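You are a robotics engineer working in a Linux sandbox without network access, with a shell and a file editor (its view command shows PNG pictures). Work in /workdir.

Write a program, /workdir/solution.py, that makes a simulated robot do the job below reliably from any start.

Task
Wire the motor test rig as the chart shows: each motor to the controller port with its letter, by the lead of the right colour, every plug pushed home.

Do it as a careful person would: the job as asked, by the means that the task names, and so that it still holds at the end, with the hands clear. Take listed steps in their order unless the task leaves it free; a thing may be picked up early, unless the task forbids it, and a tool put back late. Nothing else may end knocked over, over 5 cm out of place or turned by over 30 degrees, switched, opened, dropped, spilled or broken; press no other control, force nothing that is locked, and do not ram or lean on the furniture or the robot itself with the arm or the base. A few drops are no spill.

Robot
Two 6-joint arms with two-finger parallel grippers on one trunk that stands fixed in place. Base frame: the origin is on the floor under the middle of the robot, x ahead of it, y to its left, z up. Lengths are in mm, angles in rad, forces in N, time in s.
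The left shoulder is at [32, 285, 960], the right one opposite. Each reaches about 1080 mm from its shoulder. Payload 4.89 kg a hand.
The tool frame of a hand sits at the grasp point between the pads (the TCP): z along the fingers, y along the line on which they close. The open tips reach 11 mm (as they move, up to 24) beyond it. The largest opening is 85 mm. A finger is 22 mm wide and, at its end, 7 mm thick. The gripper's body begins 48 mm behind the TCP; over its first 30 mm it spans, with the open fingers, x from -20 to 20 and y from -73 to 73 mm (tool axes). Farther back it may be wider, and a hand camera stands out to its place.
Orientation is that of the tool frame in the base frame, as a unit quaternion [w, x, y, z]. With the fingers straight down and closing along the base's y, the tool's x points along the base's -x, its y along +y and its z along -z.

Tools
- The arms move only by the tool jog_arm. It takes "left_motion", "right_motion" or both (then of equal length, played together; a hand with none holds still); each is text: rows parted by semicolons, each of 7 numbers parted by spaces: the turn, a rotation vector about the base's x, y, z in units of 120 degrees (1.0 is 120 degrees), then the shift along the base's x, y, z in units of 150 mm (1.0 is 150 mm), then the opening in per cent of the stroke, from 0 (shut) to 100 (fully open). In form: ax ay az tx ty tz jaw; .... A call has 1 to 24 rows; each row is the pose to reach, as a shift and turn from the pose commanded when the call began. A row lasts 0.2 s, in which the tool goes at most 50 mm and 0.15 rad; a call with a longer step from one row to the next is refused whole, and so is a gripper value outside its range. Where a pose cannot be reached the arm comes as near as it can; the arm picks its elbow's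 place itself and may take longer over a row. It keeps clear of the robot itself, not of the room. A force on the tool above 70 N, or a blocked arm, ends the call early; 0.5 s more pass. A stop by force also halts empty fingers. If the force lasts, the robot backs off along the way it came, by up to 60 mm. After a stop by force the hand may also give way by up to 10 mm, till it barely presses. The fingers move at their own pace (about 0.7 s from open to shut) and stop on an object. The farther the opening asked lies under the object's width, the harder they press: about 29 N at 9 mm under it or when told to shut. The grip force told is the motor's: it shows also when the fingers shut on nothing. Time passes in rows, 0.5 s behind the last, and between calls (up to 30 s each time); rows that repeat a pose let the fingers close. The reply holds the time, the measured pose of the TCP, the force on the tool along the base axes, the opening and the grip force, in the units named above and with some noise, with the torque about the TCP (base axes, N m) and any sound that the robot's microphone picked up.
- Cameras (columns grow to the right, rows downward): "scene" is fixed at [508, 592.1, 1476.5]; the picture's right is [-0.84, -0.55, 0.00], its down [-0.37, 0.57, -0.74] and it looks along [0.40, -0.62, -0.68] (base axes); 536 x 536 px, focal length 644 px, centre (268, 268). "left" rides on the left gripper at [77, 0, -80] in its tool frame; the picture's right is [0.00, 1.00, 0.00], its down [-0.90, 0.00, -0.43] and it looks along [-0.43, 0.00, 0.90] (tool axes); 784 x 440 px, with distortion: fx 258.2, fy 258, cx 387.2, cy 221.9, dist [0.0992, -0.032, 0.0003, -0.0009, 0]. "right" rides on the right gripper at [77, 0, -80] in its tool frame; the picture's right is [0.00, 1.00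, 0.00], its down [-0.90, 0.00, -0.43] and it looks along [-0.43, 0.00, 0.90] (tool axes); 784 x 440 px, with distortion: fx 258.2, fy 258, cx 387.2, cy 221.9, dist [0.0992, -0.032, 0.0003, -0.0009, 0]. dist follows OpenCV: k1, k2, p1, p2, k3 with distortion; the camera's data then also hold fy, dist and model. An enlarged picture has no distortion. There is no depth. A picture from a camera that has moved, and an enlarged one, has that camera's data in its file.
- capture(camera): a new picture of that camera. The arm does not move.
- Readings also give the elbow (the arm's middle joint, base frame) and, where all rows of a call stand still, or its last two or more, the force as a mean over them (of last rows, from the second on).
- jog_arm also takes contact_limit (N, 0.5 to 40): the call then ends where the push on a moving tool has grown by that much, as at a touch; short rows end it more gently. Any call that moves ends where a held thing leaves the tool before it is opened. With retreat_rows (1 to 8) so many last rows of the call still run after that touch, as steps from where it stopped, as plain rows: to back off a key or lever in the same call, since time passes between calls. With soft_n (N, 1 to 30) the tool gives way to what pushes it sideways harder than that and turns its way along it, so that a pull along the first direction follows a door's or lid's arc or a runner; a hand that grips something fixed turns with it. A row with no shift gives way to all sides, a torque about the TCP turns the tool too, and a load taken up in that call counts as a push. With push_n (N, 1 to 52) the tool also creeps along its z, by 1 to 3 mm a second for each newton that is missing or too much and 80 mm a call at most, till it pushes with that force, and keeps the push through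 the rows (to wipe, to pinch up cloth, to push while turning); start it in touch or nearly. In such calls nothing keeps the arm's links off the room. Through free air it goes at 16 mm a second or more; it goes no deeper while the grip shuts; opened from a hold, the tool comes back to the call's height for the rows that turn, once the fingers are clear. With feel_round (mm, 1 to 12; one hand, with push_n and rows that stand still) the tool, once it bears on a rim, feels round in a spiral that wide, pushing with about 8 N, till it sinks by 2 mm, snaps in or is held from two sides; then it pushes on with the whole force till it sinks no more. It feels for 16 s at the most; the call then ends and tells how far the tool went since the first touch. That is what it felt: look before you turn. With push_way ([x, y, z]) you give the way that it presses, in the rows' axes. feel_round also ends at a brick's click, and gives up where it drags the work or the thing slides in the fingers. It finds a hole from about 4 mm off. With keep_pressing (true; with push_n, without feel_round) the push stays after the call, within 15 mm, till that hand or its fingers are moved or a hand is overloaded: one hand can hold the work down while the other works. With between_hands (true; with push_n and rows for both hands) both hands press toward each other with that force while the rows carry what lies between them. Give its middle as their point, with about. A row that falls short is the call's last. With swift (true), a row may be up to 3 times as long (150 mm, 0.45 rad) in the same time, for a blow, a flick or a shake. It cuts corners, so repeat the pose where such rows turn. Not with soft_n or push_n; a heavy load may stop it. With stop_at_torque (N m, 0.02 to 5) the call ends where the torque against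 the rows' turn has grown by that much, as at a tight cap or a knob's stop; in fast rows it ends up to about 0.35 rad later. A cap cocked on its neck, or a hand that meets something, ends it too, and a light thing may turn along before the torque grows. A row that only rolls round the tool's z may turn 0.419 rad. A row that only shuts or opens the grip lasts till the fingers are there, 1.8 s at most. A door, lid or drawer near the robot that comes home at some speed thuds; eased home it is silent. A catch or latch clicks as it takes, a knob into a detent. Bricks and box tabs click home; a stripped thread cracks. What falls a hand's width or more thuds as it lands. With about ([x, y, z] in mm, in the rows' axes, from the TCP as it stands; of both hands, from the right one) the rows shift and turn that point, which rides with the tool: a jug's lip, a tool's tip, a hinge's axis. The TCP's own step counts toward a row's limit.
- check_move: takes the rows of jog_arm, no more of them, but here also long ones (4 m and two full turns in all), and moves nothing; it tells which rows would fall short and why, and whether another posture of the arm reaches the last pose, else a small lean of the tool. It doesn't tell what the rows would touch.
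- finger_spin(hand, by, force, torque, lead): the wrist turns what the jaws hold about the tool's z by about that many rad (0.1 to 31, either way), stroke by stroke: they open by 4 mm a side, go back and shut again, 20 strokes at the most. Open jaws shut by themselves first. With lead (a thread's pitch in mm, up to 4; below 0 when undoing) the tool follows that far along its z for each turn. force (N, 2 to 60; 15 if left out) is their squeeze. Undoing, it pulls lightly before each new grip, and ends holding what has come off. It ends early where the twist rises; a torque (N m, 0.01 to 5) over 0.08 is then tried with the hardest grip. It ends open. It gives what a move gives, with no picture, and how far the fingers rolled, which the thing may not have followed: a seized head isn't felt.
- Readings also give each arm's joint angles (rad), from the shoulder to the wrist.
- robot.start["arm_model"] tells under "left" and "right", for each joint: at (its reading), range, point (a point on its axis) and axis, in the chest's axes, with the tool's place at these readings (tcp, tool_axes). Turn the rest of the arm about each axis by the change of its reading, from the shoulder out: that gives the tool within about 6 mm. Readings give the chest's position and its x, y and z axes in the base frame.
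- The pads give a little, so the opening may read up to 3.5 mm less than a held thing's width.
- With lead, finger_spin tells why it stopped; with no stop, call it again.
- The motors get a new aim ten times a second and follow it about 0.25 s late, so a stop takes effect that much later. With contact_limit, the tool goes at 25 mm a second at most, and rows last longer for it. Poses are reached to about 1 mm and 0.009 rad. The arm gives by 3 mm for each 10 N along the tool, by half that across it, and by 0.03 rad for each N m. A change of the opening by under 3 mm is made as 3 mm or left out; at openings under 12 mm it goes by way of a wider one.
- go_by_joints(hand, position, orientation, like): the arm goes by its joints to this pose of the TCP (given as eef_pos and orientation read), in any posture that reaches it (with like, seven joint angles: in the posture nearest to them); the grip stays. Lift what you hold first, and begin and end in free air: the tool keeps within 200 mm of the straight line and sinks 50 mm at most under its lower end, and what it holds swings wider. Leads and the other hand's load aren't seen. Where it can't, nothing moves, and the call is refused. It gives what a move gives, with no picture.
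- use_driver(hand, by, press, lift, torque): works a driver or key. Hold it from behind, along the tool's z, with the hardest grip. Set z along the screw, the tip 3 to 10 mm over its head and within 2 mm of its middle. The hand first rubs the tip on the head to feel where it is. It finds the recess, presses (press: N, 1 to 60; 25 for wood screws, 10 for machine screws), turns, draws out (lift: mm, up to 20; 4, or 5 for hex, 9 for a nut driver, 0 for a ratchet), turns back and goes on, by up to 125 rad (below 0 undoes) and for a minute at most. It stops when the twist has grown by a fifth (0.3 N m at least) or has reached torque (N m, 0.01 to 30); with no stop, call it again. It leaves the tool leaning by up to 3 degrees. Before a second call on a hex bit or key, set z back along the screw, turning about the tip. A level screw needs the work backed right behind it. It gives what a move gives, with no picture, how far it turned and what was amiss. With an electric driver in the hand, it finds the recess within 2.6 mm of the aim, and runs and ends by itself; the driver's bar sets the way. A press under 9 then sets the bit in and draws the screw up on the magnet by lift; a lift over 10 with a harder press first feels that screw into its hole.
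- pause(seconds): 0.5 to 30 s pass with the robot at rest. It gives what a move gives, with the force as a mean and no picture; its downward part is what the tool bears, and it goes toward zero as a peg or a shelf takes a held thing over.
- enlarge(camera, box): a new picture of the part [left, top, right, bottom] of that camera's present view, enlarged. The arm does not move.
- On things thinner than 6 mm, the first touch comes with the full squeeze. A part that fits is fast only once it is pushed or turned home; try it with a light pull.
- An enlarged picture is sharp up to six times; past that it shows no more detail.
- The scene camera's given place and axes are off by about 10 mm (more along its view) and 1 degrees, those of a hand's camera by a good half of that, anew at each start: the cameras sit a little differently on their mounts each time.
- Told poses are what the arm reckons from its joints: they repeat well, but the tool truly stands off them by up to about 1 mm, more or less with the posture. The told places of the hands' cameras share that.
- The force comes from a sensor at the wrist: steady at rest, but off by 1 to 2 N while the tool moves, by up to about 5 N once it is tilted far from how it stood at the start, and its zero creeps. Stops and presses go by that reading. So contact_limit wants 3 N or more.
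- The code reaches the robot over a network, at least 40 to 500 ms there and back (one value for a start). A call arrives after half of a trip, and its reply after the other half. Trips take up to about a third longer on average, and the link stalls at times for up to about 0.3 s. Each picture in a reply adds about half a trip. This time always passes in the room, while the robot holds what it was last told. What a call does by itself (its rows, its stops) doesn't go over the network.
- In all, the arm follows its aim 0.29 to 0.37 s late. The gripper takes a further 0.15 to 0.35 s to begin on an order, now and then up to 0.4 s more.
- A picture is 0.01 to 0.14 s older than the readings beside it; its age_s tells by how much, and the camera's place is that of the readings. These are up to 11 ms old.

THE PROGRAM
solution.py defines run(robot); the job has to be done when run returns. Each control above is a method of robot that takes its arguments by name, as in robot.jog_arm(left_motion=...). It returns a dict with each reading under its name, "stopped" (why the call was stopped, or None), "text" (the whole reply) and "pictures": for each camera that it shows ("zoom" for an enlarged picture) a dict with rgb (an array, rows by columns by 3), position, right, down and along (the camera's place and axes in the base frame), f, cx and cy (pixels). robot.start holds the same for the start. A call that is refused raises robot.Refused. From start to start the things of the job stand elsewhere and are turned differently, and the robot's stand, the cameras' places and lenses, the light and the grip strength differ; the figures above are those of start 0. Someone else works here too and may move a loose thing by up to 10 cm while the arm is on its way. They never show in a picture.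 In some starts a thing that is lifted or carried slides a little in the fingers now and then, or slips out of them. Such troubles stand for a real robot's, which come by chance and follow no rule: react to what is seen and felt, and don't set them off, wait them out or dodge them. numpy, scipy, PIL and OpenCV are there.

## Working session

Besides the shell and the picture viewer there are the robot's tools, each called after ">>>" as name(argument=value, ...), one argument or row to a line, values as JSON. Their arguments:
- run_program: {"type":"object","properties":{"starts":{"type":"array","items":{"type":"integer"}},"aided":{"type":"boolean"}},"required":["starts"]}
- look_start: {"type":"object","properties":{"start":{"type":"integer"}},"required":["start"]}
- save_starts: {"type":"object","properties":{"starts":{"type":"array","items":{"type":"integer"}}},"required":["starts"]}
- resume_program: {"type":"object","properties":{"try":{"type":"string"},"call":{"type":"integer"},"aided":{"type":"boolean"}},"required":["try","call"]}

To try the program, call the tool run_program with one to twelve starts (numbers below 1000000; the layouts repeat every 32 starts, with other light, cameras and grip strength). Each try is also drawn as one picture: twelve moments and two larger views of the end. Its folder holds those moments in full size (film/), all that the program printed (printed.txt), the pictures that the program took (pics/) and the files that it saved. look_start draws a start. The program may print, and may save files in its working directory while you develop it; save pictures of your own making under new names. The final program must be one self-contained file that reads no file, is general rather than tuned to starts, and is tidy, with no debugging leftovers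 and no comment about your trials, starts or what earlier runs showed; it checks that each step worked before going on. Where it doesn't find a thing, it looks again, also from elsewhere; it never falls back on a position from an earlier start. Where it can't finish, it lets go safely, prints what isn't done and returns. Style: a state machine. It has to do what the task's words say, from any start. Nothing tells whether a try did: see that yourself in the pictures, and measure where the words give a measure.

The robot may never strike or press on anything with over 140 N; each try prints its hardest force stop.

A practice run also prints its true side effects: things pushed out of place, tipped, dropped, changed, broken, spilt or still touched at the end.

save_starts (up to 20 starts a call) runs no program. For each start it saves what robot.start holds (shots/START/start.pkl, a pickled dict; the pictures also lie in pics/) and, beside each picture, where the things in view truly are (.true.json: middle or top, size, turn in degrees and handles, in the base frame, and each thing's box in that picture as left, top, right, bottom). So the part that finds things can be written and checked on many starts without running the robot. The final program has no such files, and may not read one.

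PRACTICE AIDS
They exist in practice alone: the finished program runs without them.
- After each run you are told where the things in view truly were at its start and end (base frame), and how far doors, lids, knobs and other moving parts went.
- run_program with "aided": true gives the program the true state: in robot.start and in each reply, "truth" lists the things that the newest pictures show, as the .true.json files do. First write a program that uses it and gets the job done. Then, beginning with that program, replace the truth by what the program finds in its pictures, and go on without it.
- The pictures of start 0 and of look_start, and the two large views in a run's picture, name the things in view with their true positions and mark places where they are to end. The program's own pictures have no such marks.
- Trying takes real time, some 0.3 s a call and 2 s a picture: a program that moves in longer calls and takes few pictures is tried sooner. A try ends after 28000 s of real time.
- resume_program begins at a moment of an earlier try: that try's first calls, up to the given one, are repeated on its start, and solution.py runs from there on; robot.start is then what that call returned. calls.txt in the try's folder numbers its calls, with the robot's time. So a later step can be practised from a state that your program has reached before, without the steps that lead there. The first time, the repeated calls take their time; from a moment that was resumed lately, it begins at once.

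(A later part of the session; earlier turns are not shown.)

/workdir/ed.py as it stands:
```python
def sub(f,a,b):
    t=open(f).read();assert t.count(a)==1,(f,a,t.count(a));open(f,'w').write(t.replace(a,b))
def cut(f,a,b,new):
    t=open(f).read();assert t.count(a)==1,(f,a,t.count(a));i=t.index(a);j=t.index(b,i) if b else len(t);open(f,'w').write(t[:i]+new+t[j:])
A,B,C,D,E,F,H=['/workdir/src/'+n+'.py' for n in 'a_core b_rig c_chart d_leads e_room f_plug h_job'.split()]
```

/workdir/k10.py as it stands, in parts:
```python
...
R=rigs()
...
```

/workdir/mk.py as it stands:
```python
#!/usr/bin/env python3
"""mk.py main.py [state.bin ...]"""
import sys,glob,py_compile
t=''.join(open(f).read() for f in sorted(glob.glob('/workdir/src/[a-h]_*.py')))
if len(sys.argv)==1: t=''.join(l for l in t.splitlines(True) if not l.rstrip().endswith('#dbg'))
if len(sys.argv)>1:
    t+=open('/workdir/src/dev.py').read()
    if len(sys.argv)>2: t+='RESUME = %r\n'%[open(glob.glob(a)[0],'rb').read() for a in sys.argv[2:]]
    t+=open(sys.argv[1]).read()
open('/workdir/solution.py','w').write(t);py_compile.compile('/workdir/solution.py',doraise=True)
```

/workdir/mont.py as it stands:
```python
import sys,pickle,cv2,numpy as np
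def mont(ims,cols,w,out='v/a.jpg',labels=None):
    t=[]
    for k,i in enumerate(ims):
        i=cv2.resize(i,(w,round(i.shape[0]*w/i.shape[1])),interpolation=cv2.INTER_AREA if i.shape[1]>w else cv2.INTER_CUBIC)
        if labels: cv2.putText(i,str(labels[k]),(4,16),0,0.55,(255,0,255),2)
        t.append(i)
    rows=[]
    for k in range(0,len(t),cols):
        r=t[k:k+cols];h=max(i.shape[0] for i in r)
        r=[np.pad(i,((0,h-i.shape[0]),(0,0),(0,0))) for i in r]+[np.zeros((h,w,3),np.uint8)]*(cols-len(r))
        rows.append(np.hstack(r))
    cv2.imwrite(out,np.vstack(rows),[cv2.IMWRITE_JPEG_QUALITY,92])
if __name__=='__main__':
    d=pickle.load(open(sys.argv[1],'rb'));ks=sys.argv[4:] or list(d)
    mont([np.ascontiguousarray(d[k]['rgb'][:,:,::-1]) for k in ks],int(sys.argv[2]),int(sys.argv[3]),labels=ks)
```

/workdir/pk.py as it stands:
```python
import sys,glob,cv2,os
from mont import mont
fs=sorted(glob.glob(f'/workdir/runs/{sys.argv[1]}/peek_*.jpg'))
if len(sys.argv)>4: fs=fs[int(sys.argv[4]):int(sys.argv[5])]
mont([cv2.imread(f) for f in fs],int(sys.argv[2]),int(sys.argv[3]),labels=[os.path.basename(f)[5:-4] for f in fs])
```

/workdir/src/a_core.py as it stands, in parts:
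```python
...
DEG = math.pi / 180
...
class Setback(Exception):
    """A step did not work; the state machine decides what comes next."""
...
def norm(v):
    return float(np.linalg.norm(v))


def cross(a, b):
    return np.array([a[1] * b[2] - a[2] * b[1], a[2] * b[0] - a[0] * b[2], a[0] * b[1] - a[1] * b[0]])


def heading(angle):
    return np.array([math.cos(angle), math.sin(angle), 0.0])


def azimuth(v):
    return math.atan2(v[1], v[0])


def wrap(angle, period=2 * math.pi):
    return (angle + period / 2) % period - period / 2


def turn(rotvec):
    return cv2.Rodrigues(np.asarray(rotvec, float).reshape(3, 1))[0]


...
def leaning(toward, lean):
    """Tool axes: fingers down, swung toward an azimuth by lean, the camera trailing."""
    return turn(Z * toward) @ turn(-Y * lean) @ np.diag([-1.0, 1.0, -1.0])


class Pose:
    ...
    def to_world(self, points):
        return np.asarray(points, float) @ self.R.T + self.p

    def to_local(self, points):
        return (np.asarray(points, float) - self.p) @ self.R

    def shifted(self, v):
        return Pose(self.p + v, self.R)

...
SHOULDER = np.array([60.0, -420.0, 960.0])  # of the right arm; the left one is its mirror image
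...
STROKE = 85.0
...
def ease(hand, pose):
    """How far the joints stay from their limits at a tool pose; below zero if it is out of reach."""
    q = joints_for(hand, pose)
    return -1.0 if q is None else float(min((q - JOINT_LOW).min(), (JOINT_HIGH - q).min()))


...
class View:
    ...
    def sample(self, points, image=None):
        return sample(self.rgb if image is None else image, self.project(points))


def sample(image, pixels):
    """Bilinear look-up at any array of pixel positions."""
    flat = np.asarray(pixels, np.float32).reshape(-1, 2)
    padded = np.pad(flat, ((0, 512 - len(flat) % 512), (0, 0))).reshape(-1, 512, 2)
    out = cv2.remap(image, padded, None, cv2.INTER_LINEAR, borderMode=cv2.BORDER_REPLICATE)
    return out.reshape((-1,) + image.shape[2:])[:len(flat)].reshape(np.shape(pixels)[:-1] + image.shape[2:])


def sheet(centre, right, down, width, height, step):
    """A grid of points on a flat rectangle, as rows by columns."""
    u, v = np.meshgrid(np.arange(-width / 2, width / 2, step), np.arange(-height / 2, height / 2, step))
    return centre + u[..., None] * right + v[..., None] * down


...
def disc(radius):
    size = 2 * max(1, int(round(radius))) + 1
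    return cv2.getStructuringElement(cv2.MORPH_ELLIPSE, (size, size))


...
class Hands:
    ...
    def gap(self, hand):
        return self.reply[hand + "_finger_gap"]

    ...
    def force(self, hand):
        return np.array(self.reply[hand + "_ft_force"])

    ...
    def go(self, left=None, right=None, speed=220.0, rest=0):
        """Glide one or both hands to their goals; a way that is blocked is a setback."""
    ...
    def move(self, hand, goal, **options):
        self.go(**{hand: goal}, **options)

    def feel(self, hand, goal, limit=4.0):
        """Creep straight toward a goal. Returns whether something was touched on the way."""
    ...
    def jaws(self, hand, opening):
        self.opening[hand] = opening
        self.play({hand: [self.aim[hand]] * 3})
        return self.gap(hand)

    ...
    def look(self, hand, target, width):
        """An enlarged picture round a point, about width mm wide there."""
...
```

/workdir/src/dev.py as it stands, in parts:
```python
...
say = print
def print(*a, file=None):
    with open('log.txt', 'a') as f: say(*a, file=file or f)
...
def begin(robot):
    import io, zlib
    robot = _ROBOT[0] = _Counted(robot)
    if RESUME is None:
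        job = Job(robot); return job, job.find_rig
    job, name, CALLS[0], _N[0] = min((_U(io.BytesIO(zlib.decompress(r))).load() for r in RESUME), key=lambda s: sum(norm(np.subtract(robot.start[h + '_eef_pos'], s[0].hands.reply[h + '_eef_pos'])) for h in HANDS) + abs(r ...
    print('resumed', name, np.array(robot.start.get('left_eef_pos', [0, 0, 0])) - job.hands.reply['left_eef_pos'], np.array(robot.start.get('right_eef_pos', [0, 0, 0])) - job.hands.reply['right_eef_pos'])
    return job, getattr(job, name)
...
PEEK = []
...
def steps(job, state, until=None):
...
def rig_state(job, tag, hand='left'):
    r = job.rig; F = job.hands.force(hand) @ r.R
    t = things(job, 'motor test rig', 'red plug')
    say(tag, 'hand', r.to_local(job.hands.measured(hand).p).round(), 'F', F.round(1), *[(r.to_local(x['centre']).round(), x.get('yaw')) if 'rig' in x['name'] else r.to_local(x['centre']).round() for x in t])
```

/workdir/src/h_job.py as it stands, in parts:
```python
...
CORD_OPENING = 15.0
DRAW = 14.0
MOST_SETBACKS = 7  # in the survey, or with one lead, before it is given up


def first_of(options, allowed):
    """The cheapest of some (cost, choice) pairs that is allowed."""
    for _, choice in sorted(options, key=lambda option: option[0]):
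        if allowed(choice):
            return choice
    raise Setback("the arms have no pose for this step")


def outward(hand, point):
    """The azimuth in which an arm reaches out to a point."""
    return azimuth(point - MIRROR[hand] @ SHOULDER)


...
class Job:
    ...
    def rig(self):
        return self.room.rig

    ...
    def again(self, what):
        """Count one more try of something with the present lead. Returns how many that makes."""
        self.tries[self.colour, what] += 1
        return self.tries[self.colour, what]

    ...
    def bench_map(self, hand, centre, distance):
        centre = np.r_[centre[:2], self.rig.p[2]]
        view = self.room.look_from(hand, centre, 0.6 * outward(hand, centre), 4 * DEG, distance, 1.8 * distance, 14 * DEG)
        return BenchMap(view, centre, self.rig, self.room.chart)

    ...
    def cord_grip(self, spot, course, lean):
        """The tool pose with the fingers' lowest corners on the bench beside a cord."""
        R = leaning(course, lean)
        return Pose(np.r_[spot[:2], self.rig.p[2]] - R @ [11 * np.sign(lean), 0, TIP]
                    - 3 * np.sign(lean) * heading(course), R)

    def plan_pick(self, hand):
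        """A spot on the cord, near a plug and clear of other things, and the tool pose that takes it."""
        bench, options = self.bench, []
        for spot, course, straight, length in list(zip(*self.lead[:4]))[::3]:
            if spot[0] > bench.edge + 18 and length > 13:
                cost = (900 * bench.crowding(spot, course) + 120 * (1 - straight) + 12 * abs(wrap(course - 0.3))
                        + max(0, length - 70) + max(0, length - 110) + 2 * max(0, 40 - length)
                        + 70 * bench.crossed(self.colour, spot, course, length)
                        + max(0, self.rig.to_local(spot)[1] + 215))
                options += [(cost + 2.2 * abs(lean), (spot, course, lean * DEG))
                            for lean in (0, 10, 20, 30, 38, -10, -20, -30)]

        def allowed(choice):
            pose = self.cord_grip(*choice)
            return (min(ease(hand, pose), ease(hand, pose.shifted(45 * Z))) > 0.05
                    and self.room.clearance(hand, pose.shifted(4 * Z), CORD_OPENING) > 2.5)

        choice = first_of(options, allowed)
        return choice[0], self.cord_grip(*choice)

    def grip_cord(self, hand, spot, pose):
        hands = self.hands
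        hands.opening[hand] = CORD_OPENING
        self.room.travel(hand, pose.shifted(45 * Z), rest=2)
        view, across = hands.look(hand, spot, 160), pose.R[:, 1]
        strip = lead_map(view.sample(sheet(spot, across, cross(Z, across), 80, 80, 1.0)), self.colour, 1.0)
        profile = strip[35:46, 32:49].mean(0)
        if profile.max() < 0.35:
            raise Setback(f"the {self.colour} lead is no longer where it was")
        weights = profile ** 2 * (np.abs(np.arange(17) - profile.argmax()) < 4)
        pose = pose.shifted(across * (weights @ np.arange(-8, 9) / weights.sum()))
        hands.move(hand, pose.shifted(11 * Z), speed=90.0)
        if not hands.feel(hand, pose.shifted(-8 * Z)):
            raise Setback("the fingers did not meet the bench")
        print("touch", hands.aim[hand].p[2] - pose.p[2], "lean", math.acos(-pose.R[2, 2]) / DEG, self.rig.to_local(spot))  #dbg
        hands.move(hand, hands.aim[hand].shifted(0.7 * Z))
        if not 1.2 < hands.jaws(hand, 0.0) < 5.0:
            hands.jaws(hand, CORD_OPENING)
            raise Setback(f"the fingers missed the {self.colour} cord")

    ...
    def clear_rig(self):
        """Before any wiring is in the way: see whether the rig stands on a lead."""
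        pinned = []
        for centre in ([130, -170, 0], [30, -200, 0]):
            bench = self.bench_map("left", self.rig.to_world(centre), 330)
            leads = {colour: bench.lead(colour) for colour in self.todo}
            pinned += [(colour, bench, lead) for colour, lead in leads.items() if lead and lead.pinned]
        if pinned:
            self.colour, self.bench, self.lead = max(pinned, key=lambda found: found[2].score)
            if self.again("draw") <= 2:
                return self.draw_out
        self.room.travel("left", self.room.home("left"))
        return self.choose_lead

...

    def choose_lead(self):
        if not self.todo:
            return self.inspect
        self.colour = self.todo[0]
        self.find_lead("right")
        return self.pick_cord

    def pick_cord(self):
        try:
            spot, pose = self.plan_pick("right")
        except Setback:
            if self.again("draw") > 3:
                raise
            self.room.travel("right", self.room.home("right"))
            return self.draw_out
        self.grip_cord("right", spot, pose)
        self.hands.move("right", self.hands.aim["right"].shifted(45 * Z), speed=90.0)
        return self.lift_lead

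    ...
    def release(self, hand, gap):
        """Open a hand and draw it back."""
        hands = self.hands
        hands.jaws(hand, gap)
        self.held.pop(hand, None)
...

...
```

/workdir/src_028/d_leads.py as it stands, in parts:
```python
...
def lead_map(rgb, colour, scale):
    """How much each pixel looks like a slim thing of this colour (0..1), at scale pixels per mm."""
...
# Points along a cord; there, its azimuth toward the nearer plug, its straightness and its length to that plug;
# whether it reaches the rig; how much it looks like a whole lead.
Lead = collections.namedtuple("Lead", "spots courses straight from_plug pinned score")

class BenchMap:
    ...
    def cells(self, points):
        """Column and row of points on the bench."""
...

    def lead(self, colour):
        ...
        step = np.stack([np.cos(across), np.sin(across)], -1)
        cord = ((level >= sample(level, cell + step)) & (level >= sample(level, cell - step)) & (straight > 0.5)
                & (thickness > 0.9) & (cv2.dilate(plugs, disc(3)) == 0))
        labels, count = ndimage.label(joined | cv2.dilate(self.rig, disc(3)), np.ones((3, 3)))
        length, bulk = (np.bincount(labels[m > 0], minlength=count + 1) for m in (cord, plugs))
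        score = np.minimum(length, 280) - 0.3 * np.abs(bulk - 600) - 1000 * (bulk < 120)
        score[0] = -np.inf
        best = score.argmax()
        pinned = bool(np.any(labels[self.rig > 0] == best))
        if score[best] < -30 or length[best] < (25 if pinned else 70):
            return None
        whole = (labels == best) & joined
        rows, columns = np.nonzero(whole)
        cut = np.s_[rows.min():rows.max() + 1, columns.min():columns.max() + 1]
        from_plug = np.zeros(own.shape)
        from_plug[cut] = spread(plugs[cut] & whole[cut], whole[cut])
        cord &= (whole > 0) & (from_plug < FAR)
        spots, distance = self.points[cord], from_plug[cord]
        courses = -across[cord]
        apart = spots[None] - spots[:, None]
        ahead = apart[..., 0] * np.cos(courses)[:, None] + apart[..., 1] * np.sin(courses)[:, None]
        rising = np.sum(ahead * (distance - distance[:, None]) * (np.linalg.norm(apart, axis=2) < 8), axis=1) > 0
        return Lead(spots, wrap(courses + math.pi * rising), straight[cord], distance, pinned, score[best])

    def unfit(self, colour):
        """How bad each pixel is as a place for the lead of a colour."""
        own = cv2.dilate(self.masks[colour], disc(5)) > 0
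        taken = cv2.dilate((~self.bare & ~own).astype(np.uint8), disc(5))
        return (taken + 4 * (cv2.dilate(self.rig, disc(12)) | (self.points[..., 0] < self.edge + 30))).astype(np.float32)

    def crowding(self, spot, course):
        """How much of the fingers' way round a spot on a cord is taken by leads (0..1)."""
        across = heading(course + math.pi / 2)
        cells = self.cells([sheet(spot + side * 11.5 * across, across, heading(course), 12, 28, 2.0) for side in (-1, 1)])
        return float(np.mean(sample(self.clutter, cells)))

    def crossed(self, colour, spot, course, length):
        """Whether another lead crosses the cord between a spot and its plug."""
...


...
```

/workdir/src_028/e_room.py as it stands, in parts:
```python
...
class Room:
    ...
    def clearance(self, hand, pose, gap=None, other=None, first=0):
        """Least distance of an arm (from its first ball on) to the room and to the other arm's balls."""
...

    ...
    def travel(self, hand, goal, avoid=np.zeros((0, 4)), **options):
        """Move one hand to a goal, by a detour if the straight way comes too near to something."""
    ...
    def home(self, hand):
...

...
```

```bash
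cd /workdir && python3 pk.py 042_start0 4 480
```

```text
(no output)
```

View /workdir/v/a.jpg

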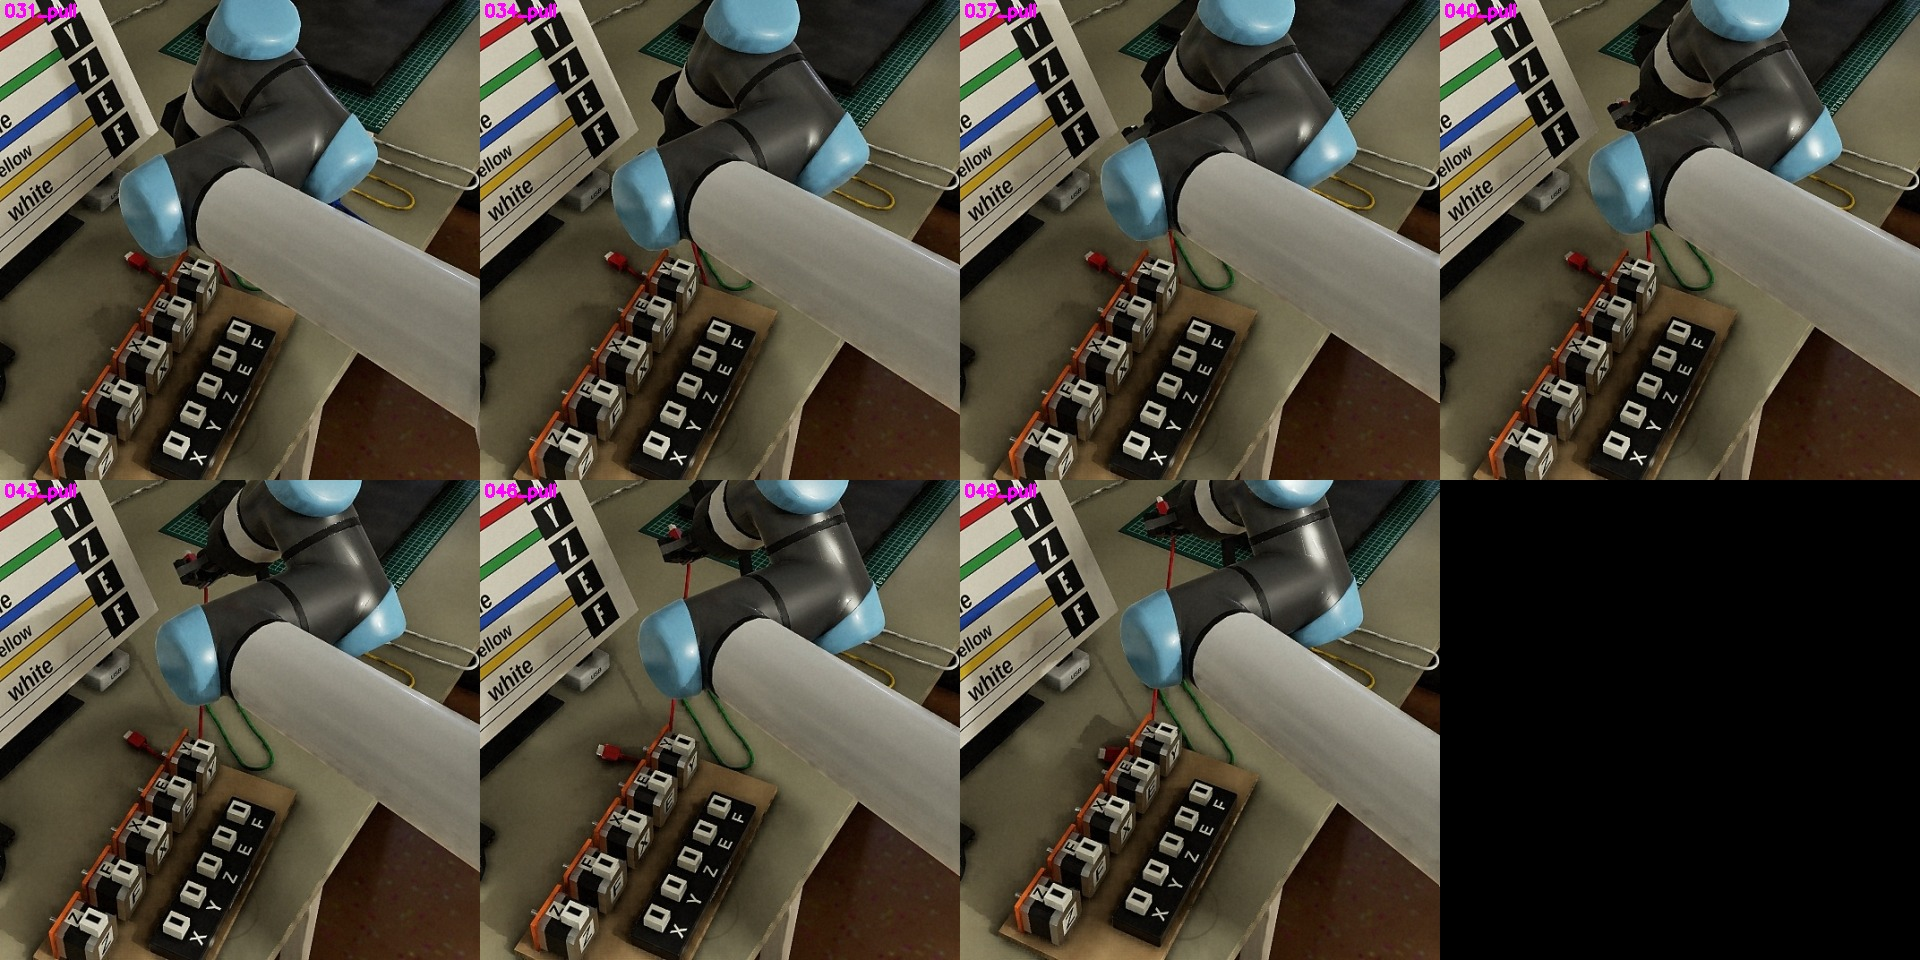

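```bash
cd /workdir && cat > e3.py <<'E'
from ed import *
sub(D,'''# whether it reaches the rig; how much it looks like a whole lead.
Lead = collections.namedtuple("Lead", "spots courses straight from_plug pinned score")''','''# points on the plugs; whether part of the lead is under the rig; how much it looks like a whole lead.
Lead = collections.namedtuple("Lead", "spots courses straight from_plug plugs pinned score")''')
sub(D,'''        pinned = bool(np.any(labels[self.rig > 0] == best))
''','''        pinned = bool(np.any(labels[self.rig > 0] == best)) and score[best] < 235
''')
sub(D,'''        return Lead(spots, wrap(courses + math.pi * rising), straight[cord], distance, pinned, score[best])''',
'''        return Lead(spots, wrap(courses + math.pi * rising), straight[cord], distance, self.points[plugs & whole > 0],
                    pinned, score[best])''')
cut(D,'    def unfit(','    def crowding(','''    def unfit(self, colour, later):
        """How bad each pixel is as a place for the lead of a colour; it may lie on leads that are taken later."""
        own, beneath = (cv2.dilate(np.maximum.reduce([self.masks[c] for c in colours]), disc(7)) > 0
                        for colours in ([colour], [colour, *later]))
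        taken = cv2.dilate(np.where(self.bare | own, 0, np.where(beneath, 0.25, 1)).astype(np.float32), disc(5))
        return taken + np.float32(4) * ((cv2.dilate(self.rig, disc(20)) > 0) | (self.points[..., 0] < self.edge + 20))

''')
cut(H,'    def grip_cord(','    def choose_lead(','''    def grip_on_bench(self, hand, spot, pose, opening=CORD_OPENING):
        """Make sure that the lead is still there, set the fingers on the bench on both sides of it, and shut them."""
        hands = self.hands
        hands.opening[hand] = opening
        self.room.travel(hand, pose.shifted(45 * Z), rest=2)
        view, across = hands.look(hand, spot, 160), pose.R[:, 1]
        strip = lead_map(view.sample(sheet(spot, across, cross(Z, across), 100, 80, 1.0)), self.colour, 1.0)
        aside = np.arange(-50, 50)
        profile = strip[35:46].mean(0) * (np.abs(aside) < opening / 2 + 1)
        if profile.max() < 0.35:
            raise Setback(f"the {self.colour} lead is no longer where it was")
        if opening == CORD_OPENING:
            weights = profile ** 2 * (np.abs(aside - aside[profile.argmax()]) < 4)
            pose = pose.shifted(across * (weights @ aside / weights.sum()))
        hands.move(hand, pose.shifted(13 * Z), speed=90.0)
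        if not hands.feel(hand, pose.shifted(-8 * Z)):
            raise Setback("the fingers did not meet the bench")
        print("touch", hands.aim[hand].p[2] - pose.p[2], "lean", math.acos(-pose.R[2, 2]) / DEG, self.rig.to_local(spot))  #dbg
        hands.move(hand, hands.aim[hand].shifted(0.7 * Z))
        if not 1.2 < hands.jaws(hand, 0.0) < opening - 10:
            hands.jaws(hand, opening)
            raise Setback(f"the fingers missed the {self.colour} lead")

    def lay_down(self, hand, length=300.0):
        """Lay what hangs from a hand, about that long, out flat on the freest strip of the bench, and let go."""
        hands, room, bench = self.hands, self.room, self.bench
        unfit, options = bench.unfit(self.colour, self.todo[self.todo.index(self.colour):]), []
        for x, y, swing in itertools.product(range(-40, 221, 20), range(-220, -560, -20), range(-90, 91, 15)):
            end = self.rig.p + [x, y, 0]
            toward = outward(hand, end) + np.clip(swing, -60, 60) * DEG
            course = outward(hand, end) + swing * DEG + math.pi * (hand in self.held)
            strip = sheet(end + (30 - length / 2) * heading(course), heading(course), heading(course + math.pi / 2),
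                          length + 20, 64, 8.0)
            cost = (500 * sample(unfit, bench.cells(strip)).mean() + 0.1 * abs(swing) + 10 * abs(wrap(course - 0.3))
                    + max(0, norm(end - SHOULDER) - 930))
            options += [(cost + 0.2 * lean, (end, toward, lean * DEG, course)) for lean in (10, 25, 38)]

        def way(end, toward, lean, course):
            low = self.cord_grip(end, toward, lean).shifted(6 * Z)
            return [low.shifted(share * (length - 45) * (Z - heading(course))) for share in (1, 0.7, 0.35, 0)]

        high, *_, low = way(*first_of(options, lambda choice: all(
            ease(hand, pose) > 0.08 and room.clearance(hand, pose, 50) > 3 for pose in way(*choice))))
        print("lay", self.rig.to_local(high.p), self.rig.to_local(low.p), min(o[0] for o in options))  #dbg
        room.travel(hand, high, speed=100.0, rest=4)
        hands.move(hand, low.shifted(8 * Z), speed=80.0)
        hands.feel(hand, low)
        self.release(hand, hands.gap(hand) + 25)
        self.seen_at[self.colour] = (high.p + low.p) / 2
        room.travel(hand, room.home(hand))

    def clear_rig(self):
        """Before any wiring is in the way: see whether the rig stands on a lead."""
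        pinned = []
        for centre in ([130, -170, 0], [30, -200, 0]):
            bench = self.bench_map("left", self.rig.to_world(centre), 330)
            leads = {colour: bench.lead(colour) for colour in self.todo}
            pinned += [(colour, bench, lead) for colour, lead in leads.items() if lead and lead.pinned]
        if pinned:
            self.colour, self.bench, self.lead = max(pinned, key=lambda found: len(found[2].plugs))
            if self.again("draw") <= 2:
                return self.draw_out
        self.room.travel("left", self.room.home("left"))
        return self.choose_lead

    def plan_draw(self):
        """Where the left hand takes a lead by both plugs, so that neither catches on the rig, and how wide it opens."""
        plugs, lead = self.lead.plugs, self.lead
        course = azimuth(sum(heading(c) for c in lead.courses[np.argsort(lead.from_plug)[:50]]))
        frame = Pose(plugs.mean(0), turn(Z * course))
        low, high = np.percentile(frame.to_local(plugs), [0, 100], axis=0)
        spot, (long, wide, _) = frame.to_world((low + high) / 2), high - low
        print("plugs", self.rig.to_local(spot), course / DEG, long, wide)  #dbg
        if long > 38 or wide > STROKE - 16:
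            return (*self.plan_pick("left"), CORD_OPENING)
        pose = first_of([(abs(lean), self.cord_grip(spot, course, lean * DEG)) for lean in (0, 10, 20, 30, -10, -20)],
                        lambda pose: min(ease("left", pose), ease("left", pose.shifted(45 * Z))) > 0.05
                        and self.room.clearance("left", pose.shifted(4 * Z), wide + 16) > 2.5)
        return spot, pose, wide + 16

    def draw_out(self):
        """The left hand pulls a lead away from the rig, slantwise so that the rig is neither dragged nor lifted."""
        hands, room = self.hands, self.room
        spot, start, opening = self.plan_draw()
        length = 300.0 if opening == CORD_OPENING else 170.0
        ends = [(y - 0.5 * x + lean, self.rig.to_world([x, y, 0.65 * length]), lean * DEG)
                for x, y, lean in itertools.product((150, 110, 70, 30), (-340, -310), (20, 30, 40, 50))]
        end = first_of([(cost, Pose(point, leaning(outward("left", point), lean))) for cost, point, lean in ends],
                       lambda pose: room.clearance("left", pose, 30) > 30
                       and all(ease("left", start.toward(pose, share)) > 0.05 for share in np.linspace(0.1, 1, 10)))
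        self.bench = self.bench_map("left", self.rig.p + [40, -300, 0], 480)
        self.grip_on_bench("left", spot, start, opening)
        start, slack = hands.aim["left"], hands.force("left")
        print("gripped", hands.gap("left"))  #dbg
        if hands.feel("left", end, 15.0) or norm(hands.force("left") - slack) > 5:
            hands.move("left", start.toward(end, 0.3), speed=60.0)
            self.release("left", opening)
            raise Setback(f"the {self.colour} lead does not come free")
        self.lay_down("left", length)
        return self.choose_lead if self.filled else self.find_rig

''')
sub(H,'self.grip_cord("right", spot, pose)','self.grip_on_bench("right", spot, pose)')
E
python3 e3.py; cat > src/probe15.py <<'E'

def run(robot):
    job, state = begin(robot)
    PEEK.append('draw_out')
    try: steps(job, state, 'find_rig')
    except Setback as e: say(e)
    job.hands.opening['left'] = STROKE
    job.bench_map("left", job.rig.p + [40, -300, 0], 480)
    say(''.join(l[:150].rstrip() + '\n' for l in open('log.txt') if l.startswith(('plugs', 'lay', 'gripped', 'touch'))))
    say([l[:170] for l in open('moves.txt') if 'feel<draw' in l])
E
./mk.py src/probe15.py 'runs/028_start0/state_020_clear_rig.bin' 'runs/028_start5/state_020_clear_rig.bin' 'runs/028_start8/state_020_clear_rig.bin' 'runs/028_start28/state_020_clear_rig.bin'
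```

```text
(no output)
```

>>> resume_program(
  try="028_start0",
  call=20,
)

```text
start 0: the program ran to its end; ended at 45 s after 6 calls; force stops 0; side effects: none; picture: runs/043_start0/film.png
truly, at the start (base frame, mm): red lead middle [849.0, 46.0, 752.0]; red plug middle [941.0, 54.0, 755.0], turned -6.0 degrees; red plug middle [938.0, 20.0, 755.0], turned -6.0 degrees; green lead middle [857.0, -32.0, 752.0]; green plug middle [943.0, -70.0, 755.0], turned -43.0 degrees; green plug middle [924.0, -98.0, 755.0], turned -25.0 degrees; blue lead middle [720.0, -131.0, 752.0]; blue plug middle [813.0, -136.0, 755.0], turned -3.0 degrees; blue plug middle [805.0, -169.0, 755.0], turned -13.0 degrees; yellow lead middle [786.0, -221.0, 752.0]; yellow plug middle [879.0, -209.0, 755.0], turned 1.0 degrees; yellow plug middle [877.0, -243.0, 755.0], turned -5.0 degrees; white lead middle [732.0, -297.0, 752.0]; white plug middle [822.0, -273.0, 755.0], turned 4.0 degrees; white plug middle [824.0, -307.0, 755.0], turned 2.0 degrees; motor test rig middle [799.0, 178.0, 784.0], turned -82.0 degrees
truly, at the end (base frame, mm): red lead middle [849.0, 46.0, 752.0]; red plug middle [941.0, 54.0, 755.0], turned -6.0 degrees; red plug middle [938.0, 20.0, 755.0], turned -6.0 degrees; green lead middle [857.0, -32.0, 752.0]; green plug middle [943.0, -70.0, 755.0], turned -43.0 degrees; green plug middle [924.0, -98.0, 755.0], turned -25.0 degrees; blue lead middle [720.0, -131.0, 752.0]; blue plug middle [813.0, -136.0, 755.0], turned -3.0 degrees; blue plug middle [805.0, -169.0, 755.0], turned -13.0 degrees; yellow lead middle [786.0, -221.0, 752.0]; yellow plug middle [879.0, -209.0, 755.0], turned 1.0 degrees; yellow plug middle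 [877.0, -243.0, 755.0], turned -5.0 degrees; white lead middle [732.0, -297.0, 752.0]; white plug middle [822.0, -273.0, 755.0], turned 4.0 degrees; white plug middle [824.0, -307.0, 755.0], turned 2.0 degrees
the arms have no pose for this step
plugs [ 153.21 -156.88    2.  ] -6.342851611791432 26.061799112709885 50.467274007737686

[]
```

>>> resume_program(
  try="028_start5",
  call=20,
)

```text
start 5: the program ran to its end; ended at 79 s after 18 calls; force stops 0; side effects: none; picture: runs/044_start5/film.png
truly, at the start (base frame, mm): red lead middle [909.0, 151.0, 752.0]; red plug middle [1001.0, 140.0, 755.0], turned 120.0 degrees; red plug middle [991.0, 108.0, 755.0], turned -16.0 degrees; green lead middle [937.0, 18.0, 752.0]; green plug middle [1030.0, 27.0, 755.0], turned -11.0 degrees; green plug middle [1027.0, -7.0, 755.0], turned 2.0 degrees; blue lead middle [944.0, -100.0, 752.0]; blue plug middle [1035.0, -82.0, 755.0], turned 0.0 degrees; blue plug middle [1035.0, -116.0, 755.0], turned 4.0 degrees; yellow lead middle [820.0, -209.0, 752.0]; yellow plug middle [899.0, -159.0, 755.0], turned 21.0 degrees; yellow plug middle [911.0, -191.0, 755.0], turned 24.0 degrees; white lead middle [905.0, -249.0, 752.0]; white plug middle [992.0, -217.0, 755.0], turned -5.0 degrees; white plug middle [998.0, -250.0, 755.0], turned 15.0 degrees; motor test rig middle [854.0, 232.0, 784.0], turned -98.0 degrees
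truly, at the end (base frame, mm): red lead middle [910.0, 31.0, 772.0]; red plug middle [989.0, 60.0, 758.0], turned 145.0 degrees; red plug middle [996.0, 44.0, 758.0], turned 106.0 degrees; green lead middle [932.0, 3.0, 752.0]; green plug middle [1020.0, 27.0, 755.0], turned 105.0 degrees; green plug middle [1027.0, -7.0, 755.0], turned 9.0 degrees; blue lead middle [944.0, -100.0, 752.0]; blue plug middle [1035.0, -82.0, 755.0], turned 0.0 degrees; blue plug middle [1035.0, -116.0, 755.0], turned 4.0 degrees; yellow lead middle [820.0, -209.0, 752.0]; yellow plug middle [899.0, -159.0, 755.0], turned 21.0 degrees; yellow plug middle [911.0, -191.0, 755.0], turned 24.0 degrees; white lead middle [905.0, -249.0, 752.0]; white plug middle [992.0, -217.0, 755.0], turned -5.0 degrees; white plug middle [998.0, -250.0, 755.0], turned 15.0 degrees; motor test rig middle [861.0, 174.0, 784.0], turned -108.0 degrees
the red lead does not come free
plugs [191.28 -85.41   2.  ] -17.495730441343824 26.26931428210861 52.797758207945506
touch -5.7389228190521635 lean 19.999999999999993 [191.28 -85.41   2.  ]
gripped 29.9

["#33 68.4 rt127 feel<draw_out<steps<run left 24 [ 916.2 -120.6  859.8] [ 916.2 -121.   858.8] F [-0.5 -0.9 -0.9] gap 29.9 {'contact_limit': 15.0}  \n"]
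```

```bash
cd /workdir && cat > e4.py <<'E'
from ed import *
sub(D,'''# points on the plugs; whether part of the lead is under the rig; how much it looks like a whole lead.
Lead = collections.namedtuple("Lead", "spots courses straight from_plug plugs pinned score")''','''# whether part of the lead is under the rig; how much it looks like a whole lead.
Lead = collections.namedtuple("Lead", "spots courses straight from_plug pinned score")''')
sub(D,'''distance, self.points[plugs & whole > 0],
                    pinned, score[best])''','''distance, pinned, score[best])''')
cut(H,'    def plan_pick(','    def lay_down(','''    def plan_pick(self, hand, shortest=40, longest=70):
        """A clear spot on the cord, best that far from a plug; its distance from there; the tool pose that takes it."""
        bench, options = self.bench, []
        for spot, course, straight, length in list(zip(*self.lead[:4]))[::3]:
            if spot[0] > bench.edge + 18 and length > 13:
                cost = (900 * bench.crowding(spot, course) + 120 * (1 - straight) + 12 * abs(wrap(course - 0.3))
                        + max(0, length - longest) + max(0, length - longest - 40) + 2 * max(0, shortest - length)
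                        + 70 * bench.crossed(self.colour, spot, course, length)
                        + max(0, self.rig.to_local(spot)[1] + 215))
                options += [(cost + 2.2 * abs(lean), (spot, length, course, lean * DEG))
                            for lean in (0, 10, 20, 30, 38, -10, -20, -30)]

        def allowed(choice):
            pose = self.cord_grip(choice[0], *choice[2:])
            return (min(ease(hand, pose), ease(hand, pose.shifted(45 * Z))) > 0.05
                    and self.room.clearance(hand, pose.shifted(4 * Z), CORD_OPENING) > 2.5)

        spot, length, *slant = first_of(options, allowed)
        return spot, length, self.cord_grip(spot, *slant)

    def grip_cord(self, hand, spot, pose):
        """Make sure that the cord is still there, set the fingers on the bench on both sides of it, and shut them."""
        hands = self.hands
        hands.opening[hand] = CORD_OPENING
        self.room.travel(hand, pose.shifted(45 * Z), rest=2)
        view, across = hands.look(hand, spot, 160), pose.R[:, 1]
        strip = lead_map(view.sample(sheet(spot, across, cross(Z, across), 80, 80, 1.0)), self.colour, 1.0)
        profile = strip[35:46, 32:49].mean(0)
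        if profile.max() < 0.35:
            raise Setback(f"the {self.colour} lead is no longer where it was")
        weights = profile ** 2 * (np.abs(np.arange(17) - profile.argmax()) < 4)
        pose = pose.shifted(across * (weights @ np.arange(-8, 9) / weights.sum()))
        hands.move(hand, pose.shifted(11 * Z), speed=90.0)
        if not hands.feel(hand, pose.shifted(-8 * Z)):
            raise Setback("the fingers did not meet the bench")
        print("touch", hands.aim[hand].p[2] - pose.p[2], "lean", math.acos(-pose.R[2, 2]) / DEG, self.rig.to_local(spot))  #dbg
        hands.move(hand, hands.aim[hand].shifted(0.7 * Z))
        if not 1.2 < hands.jaws(hand, 0.0) < 5.0:
            hands.jaws(hand, CORD_OPENING)
            raise Setback(f"the fingers missed the {self.colour} cord")

''')
sub(H,'key=lambda found: len(found[2].plugs))','key=lambda found: found[2].score)')
cut(H,'    def plan_draw(','    def choose_lead(','''    def draw_out(self):
        """The left hand peels a lead out from under the rig, slantwise so that the rig is neither dragged nor lifted."""
        hands, room = self.hands, self.room
        spot, length, start = self.plan_pick("left", 130, 150)
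        ends = [(y - 0.5 * x + lean, self.rig.to_world([x, y, DRAW_Z[0]]), lean * DEG)
                for x, y, lean in itertools.product((150, 110, 70, 30), (-400, -370, -340, -310), (20, 30, 40, 50, 60))]
        end = first_of([(cost, Pose(point, leaning(outward("left", point), lean))) for cost, point, lean in ends],
                       lambda pose: room.clearance("left", pose, 0) > 30
                       and all(ease("left", start.toward(pose, share)) > 0.05 for share in np.linspace(0.1, 1, 10)))
        self.bench = self.bench_map("left", self.rig.p + [40, -300, 0], 480)
        self.grip_cord("left", spot, start)
        start = hands.aim["left"]
        say("length", length)  #dbg
        for s in np.linspace(0, 1, 7)[1:]:  #dbg
            hands.feel("left", start.toward(end, s), 22.0); rig_state(self, round(s, 2))  #dbg
        self.lay_down("left", 330 - length)
        return self.choose_lead if self.filled else self.find_rig

''')
sub(H,'''            spot, pose = self.plan_pick("right")''','''            spot, _, pose = self.plan_pick("right")''')
sub(H,'self.grip_on_bench("right", spot, pose)','self.grip_cord("right", spot, pose)')
sub(H,'DRAW = 14.0\n','DRAW = 14.0\nDRAW_Z = [110]\n')
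E
python3 e4.py; sed -i "s/    say(\[l\[:170\].*//" src/probe15.py
./mk.py src/probe15.py 'runs/028_start0/state_020_clear_rig.bin' 'runs/028_start5/state_020_clear_rig.bin' 'runs/028_start8/state_020_clear_rig.bin' 'runs/028_start28/state_020_clear_rig.bin'
```

```text
(no output)
```

>>> resume_program(
  try="028_start0",
  call=20,
  aided=true,
)

```text
start 0: the program ran to its end; ended at 96 s after 34 calls; force stops 0; side effects: none; picture: runs/045_start0/film.png
truly, at the start (base frame, mm): red lead middle [849.0, 46.0, 752.0]; red plug middle [941.0, 54.0, 755.0], turned -6.0 degrees; red plug middle [938.0, 20.0, 755.0], turned -6.0 degrees; green lead middle [857.0, -32.0, 752.0]; green plug middle [943.0, -70.0, 755.0], turned -43.0 degrees; green plug middle [924.0, -98.0, 755.0], turned -25.0 degrees; blue lead middle [720.0, -131.0, 752.0]; blue plug middle [813.0, -136.0, 755.0], turned -3.0 degrees; blue plug middle [805.0, -169.0, 755.0], turned -13.0 degrees; yellow lead middle [786.0, -221.0, 752.0]; yellow plug middle [879.0, -209.0, 755.0], turned 1.0 degrees; yellow plug middle [877.0, -243.0, 755.0], turned -5.0 degrees; white lead middle [732.0, -297.0, 752.0]; white plug middle [822.0, -273.0, 755.0], turned 4.0 degrees; white plug middle [824.0, -307.0, 755.0], turned 2.0 degrees; motor test rig middle [799.0, 178.0, 784.0], turned -82.0 degrees
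truly, at the end (base frame, mm): red lead middle [826.0, -79.0, 788.0]; red plug middle [726.0, 18.0, 782.0], turned -154.0 degrees; red plug middle [963.0, -149.0, 758.0], turned -100.0 degrees; green lead middle [839.0, -78.0, 752.0]; green plug middle [932.0, -73.0, 755.0], turned -12.0 degrees; green plug middle [929.0, -103.0, 755.0], turned 8.0 degrees; blue lead middle [720.0, -131.0, 752.0]; blue plug middle [813.0, -136.0, 755.0], turned -3.0 degrees; blue plug middle [805.0, -169.0, 755.0], turned -13.0 degrees; yellow lead middle [786.0, -221.0, 752.0]; yellow plug middle [879.0, -209.0, 755.0], turned 1.0 degrees; yellow plug middle [877.0, -243.0, 755.0], turned -5.0 degrees; white lead middle [732.0, -297.0, 752.0]; white plug middle [822.0, -273.0, 755.0], turned 4.0 degrees; white plug middle [824.0, -307.0, 755.0], turned 2.0 degrees; motor test rig middle [757.0, 108.0, 783.0], turned -108.0 degrees
length 21.0
0.17 hand [ 118. -206.   41.] F [-1.5  1.2 -0.1] [ 160. -142.    5.] [ 152. -218.   22.]
0.33 hand [ 117. -245.   55.] F [-1.4  1.9 -1.1] [ 160. -142.    5.] [ 152. -260.   42.]
0.5 hand [ 115. -283.   68.] F [-0.9  2.9 -1.2] [ 160. -142.    5.] [ 149. -302.   60.]
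0.67 hand [ 113. -322.   82.] F [-0.   4.4 -1.3] [ 160. -142.    5.] [ 147. -344.   80.]
0.83 hand [ 112. -359.   95.] F [-0.4  8.3 -3. ] [ 155. -135.    7.] [ 144. -383.   98.]
1.0 hand [ 110. -398.  109.] F [-0.3  8.3 -3.5] [ 139. -165.    6.] [ 138. -424.  118.]
touch 1.7132270973174855 lean 10.000000000000012 [ 116.33 -166.34    2.  ]
lay [ -72.61 -164.4   295.45] [ 128.37 -335.58   31.45] 29.682106
```

>>> resume_program(
  try="028_start5",
  call=20,
  aided=true,
)

```text
start 5: the program ran to its end; ended at 94 s after 34 calls; force stops 0; side effects: none; picture: runs/046_start5/film.png
truly, at the start (base frame, mm): red lead middle [909.0, 151.0, 752.0]; red plug middle [1001.0, 140.0, 755.0], turned 120.0 degrees; red plug middle [991.0, 108.0, 755.0], turned -16.0 degrees; green lead middle [937.0, 18.0, 752.0]; green plug middle [1030.0, 27.0, 755.0], turned -11.0 degrees; green plug middle [1027.0, -7.0, 755.0], turned 2.0 degrees; blue lead middle [944.0, -100.0, 752.0]; blue plug middle [1035.0, -82.0, 755.0], turned 0.0 degrees; blue plug middle [1035.0, -116.0, 755.0], turned 4.0 degrees; yellow lead middle [820.0, -209.0, 752.0]; yellow plug middle [899.0, -159.0, 755.0], turned 21.0 degrees; yellow plug middle [911.0, -191.0, 755.0], turned 24.0 degrees; white lead middle [905.0, -249.0, 752.0]; white plug middle [992.0, -217.0, 755.0], turned -5.0 degrees; white plug middle [998.0, -250.0, 755.0], turned 15.0 degrees; motor test rig middle [854.0, 232.0, 784.0], turned -98.0 degrees
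truly, at the end (base frame, mm): red lead middle [874.0, -50.0, 759.0]; red plug middle [889.0, 79.0, 769.0], turned 112.0 degrees; red plug middle [988.0, -140.0, 758.0], turned -110.0 degrees; green lead middle [937.0, 17.0, 752.0]; green plug middle [1030.0, 26.0, 755.0], turned -33.0 degrees; green plug middle [1027.0, -7.0, 755.0], turned 4.0 degrees; blue lead middle [944.0, -100.0, 752.0]; blue plug middle [1035.0, -82.0, 755.0], turned -3.0 degrees; blue plug middle [1035.0, -116.0, 755.0], turned 9.0 degrees; yellow lead middle [820.0, -209.0, 752.0]; yellow plug middle [899.0, -159.0, 755.0], turned 21.0 degrees; yellow plug middle [911.0, -191.0, 755.0], turned 24.0 degrees; white lead middle [905.0, -249.0, 752.0]; white plug middle [992.0, -217.0, 755.0], turned -5.0 degrees; white plug middle [998.0, -250.0, 755.0], turned 15.0 degrees; motor test rig middle [851.0, 202.0, 783.0], turned -106.0 degrees
length 33.0
0.17 hand [ 145. -145.   41.] F [-2.9  2.8 -1.4] [195. -70.   6.] [ 191. -156.   20.]
0.33 hand [ 146. -194.   53.] F [-3.4  6.3 -2.8] [195. -70.   6.] [ 192. -208.   36.]
0.5 hand [ 148. -247.   70.] F [-2.6  6.8 -2.6] [145.   8.   6.] [ 195. -265.   58.]
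0.67 hand [ 150. -302.   85.] F [-0.8 -1.5 -0.8] [ 205. -105.    6.] [ 196. -321.   78.]
0.83 hand [ 149. -349.   96.] F [-0.6 -1.7 -0.9] [ 202. -125.    6.] [ 195. -371.   94.]
1.0 hand [ 149. -399.  109.] F [-0.7 -1.4 -0.6] [ 193. -164.    7.] [ 194. -424.  111.]
touch 1.6439401694307207 lean 10.000000000000012 [141.85 -94.39   2.  ]
lay [ -27.35 -193.55  283.45] [ 168.43 -352.22   31.45] 62.05792
```

```bash
cd /workdir && python3 - <<'E'
import cv2
from mont import mont
S=(0,1,5,7,8,14,15,21,28,23)
mont([cv2.imread(f'shots/{s}/pics/000_scene.png') for s in S],5,400,labels=S)
E
```

```text
(no output)
```

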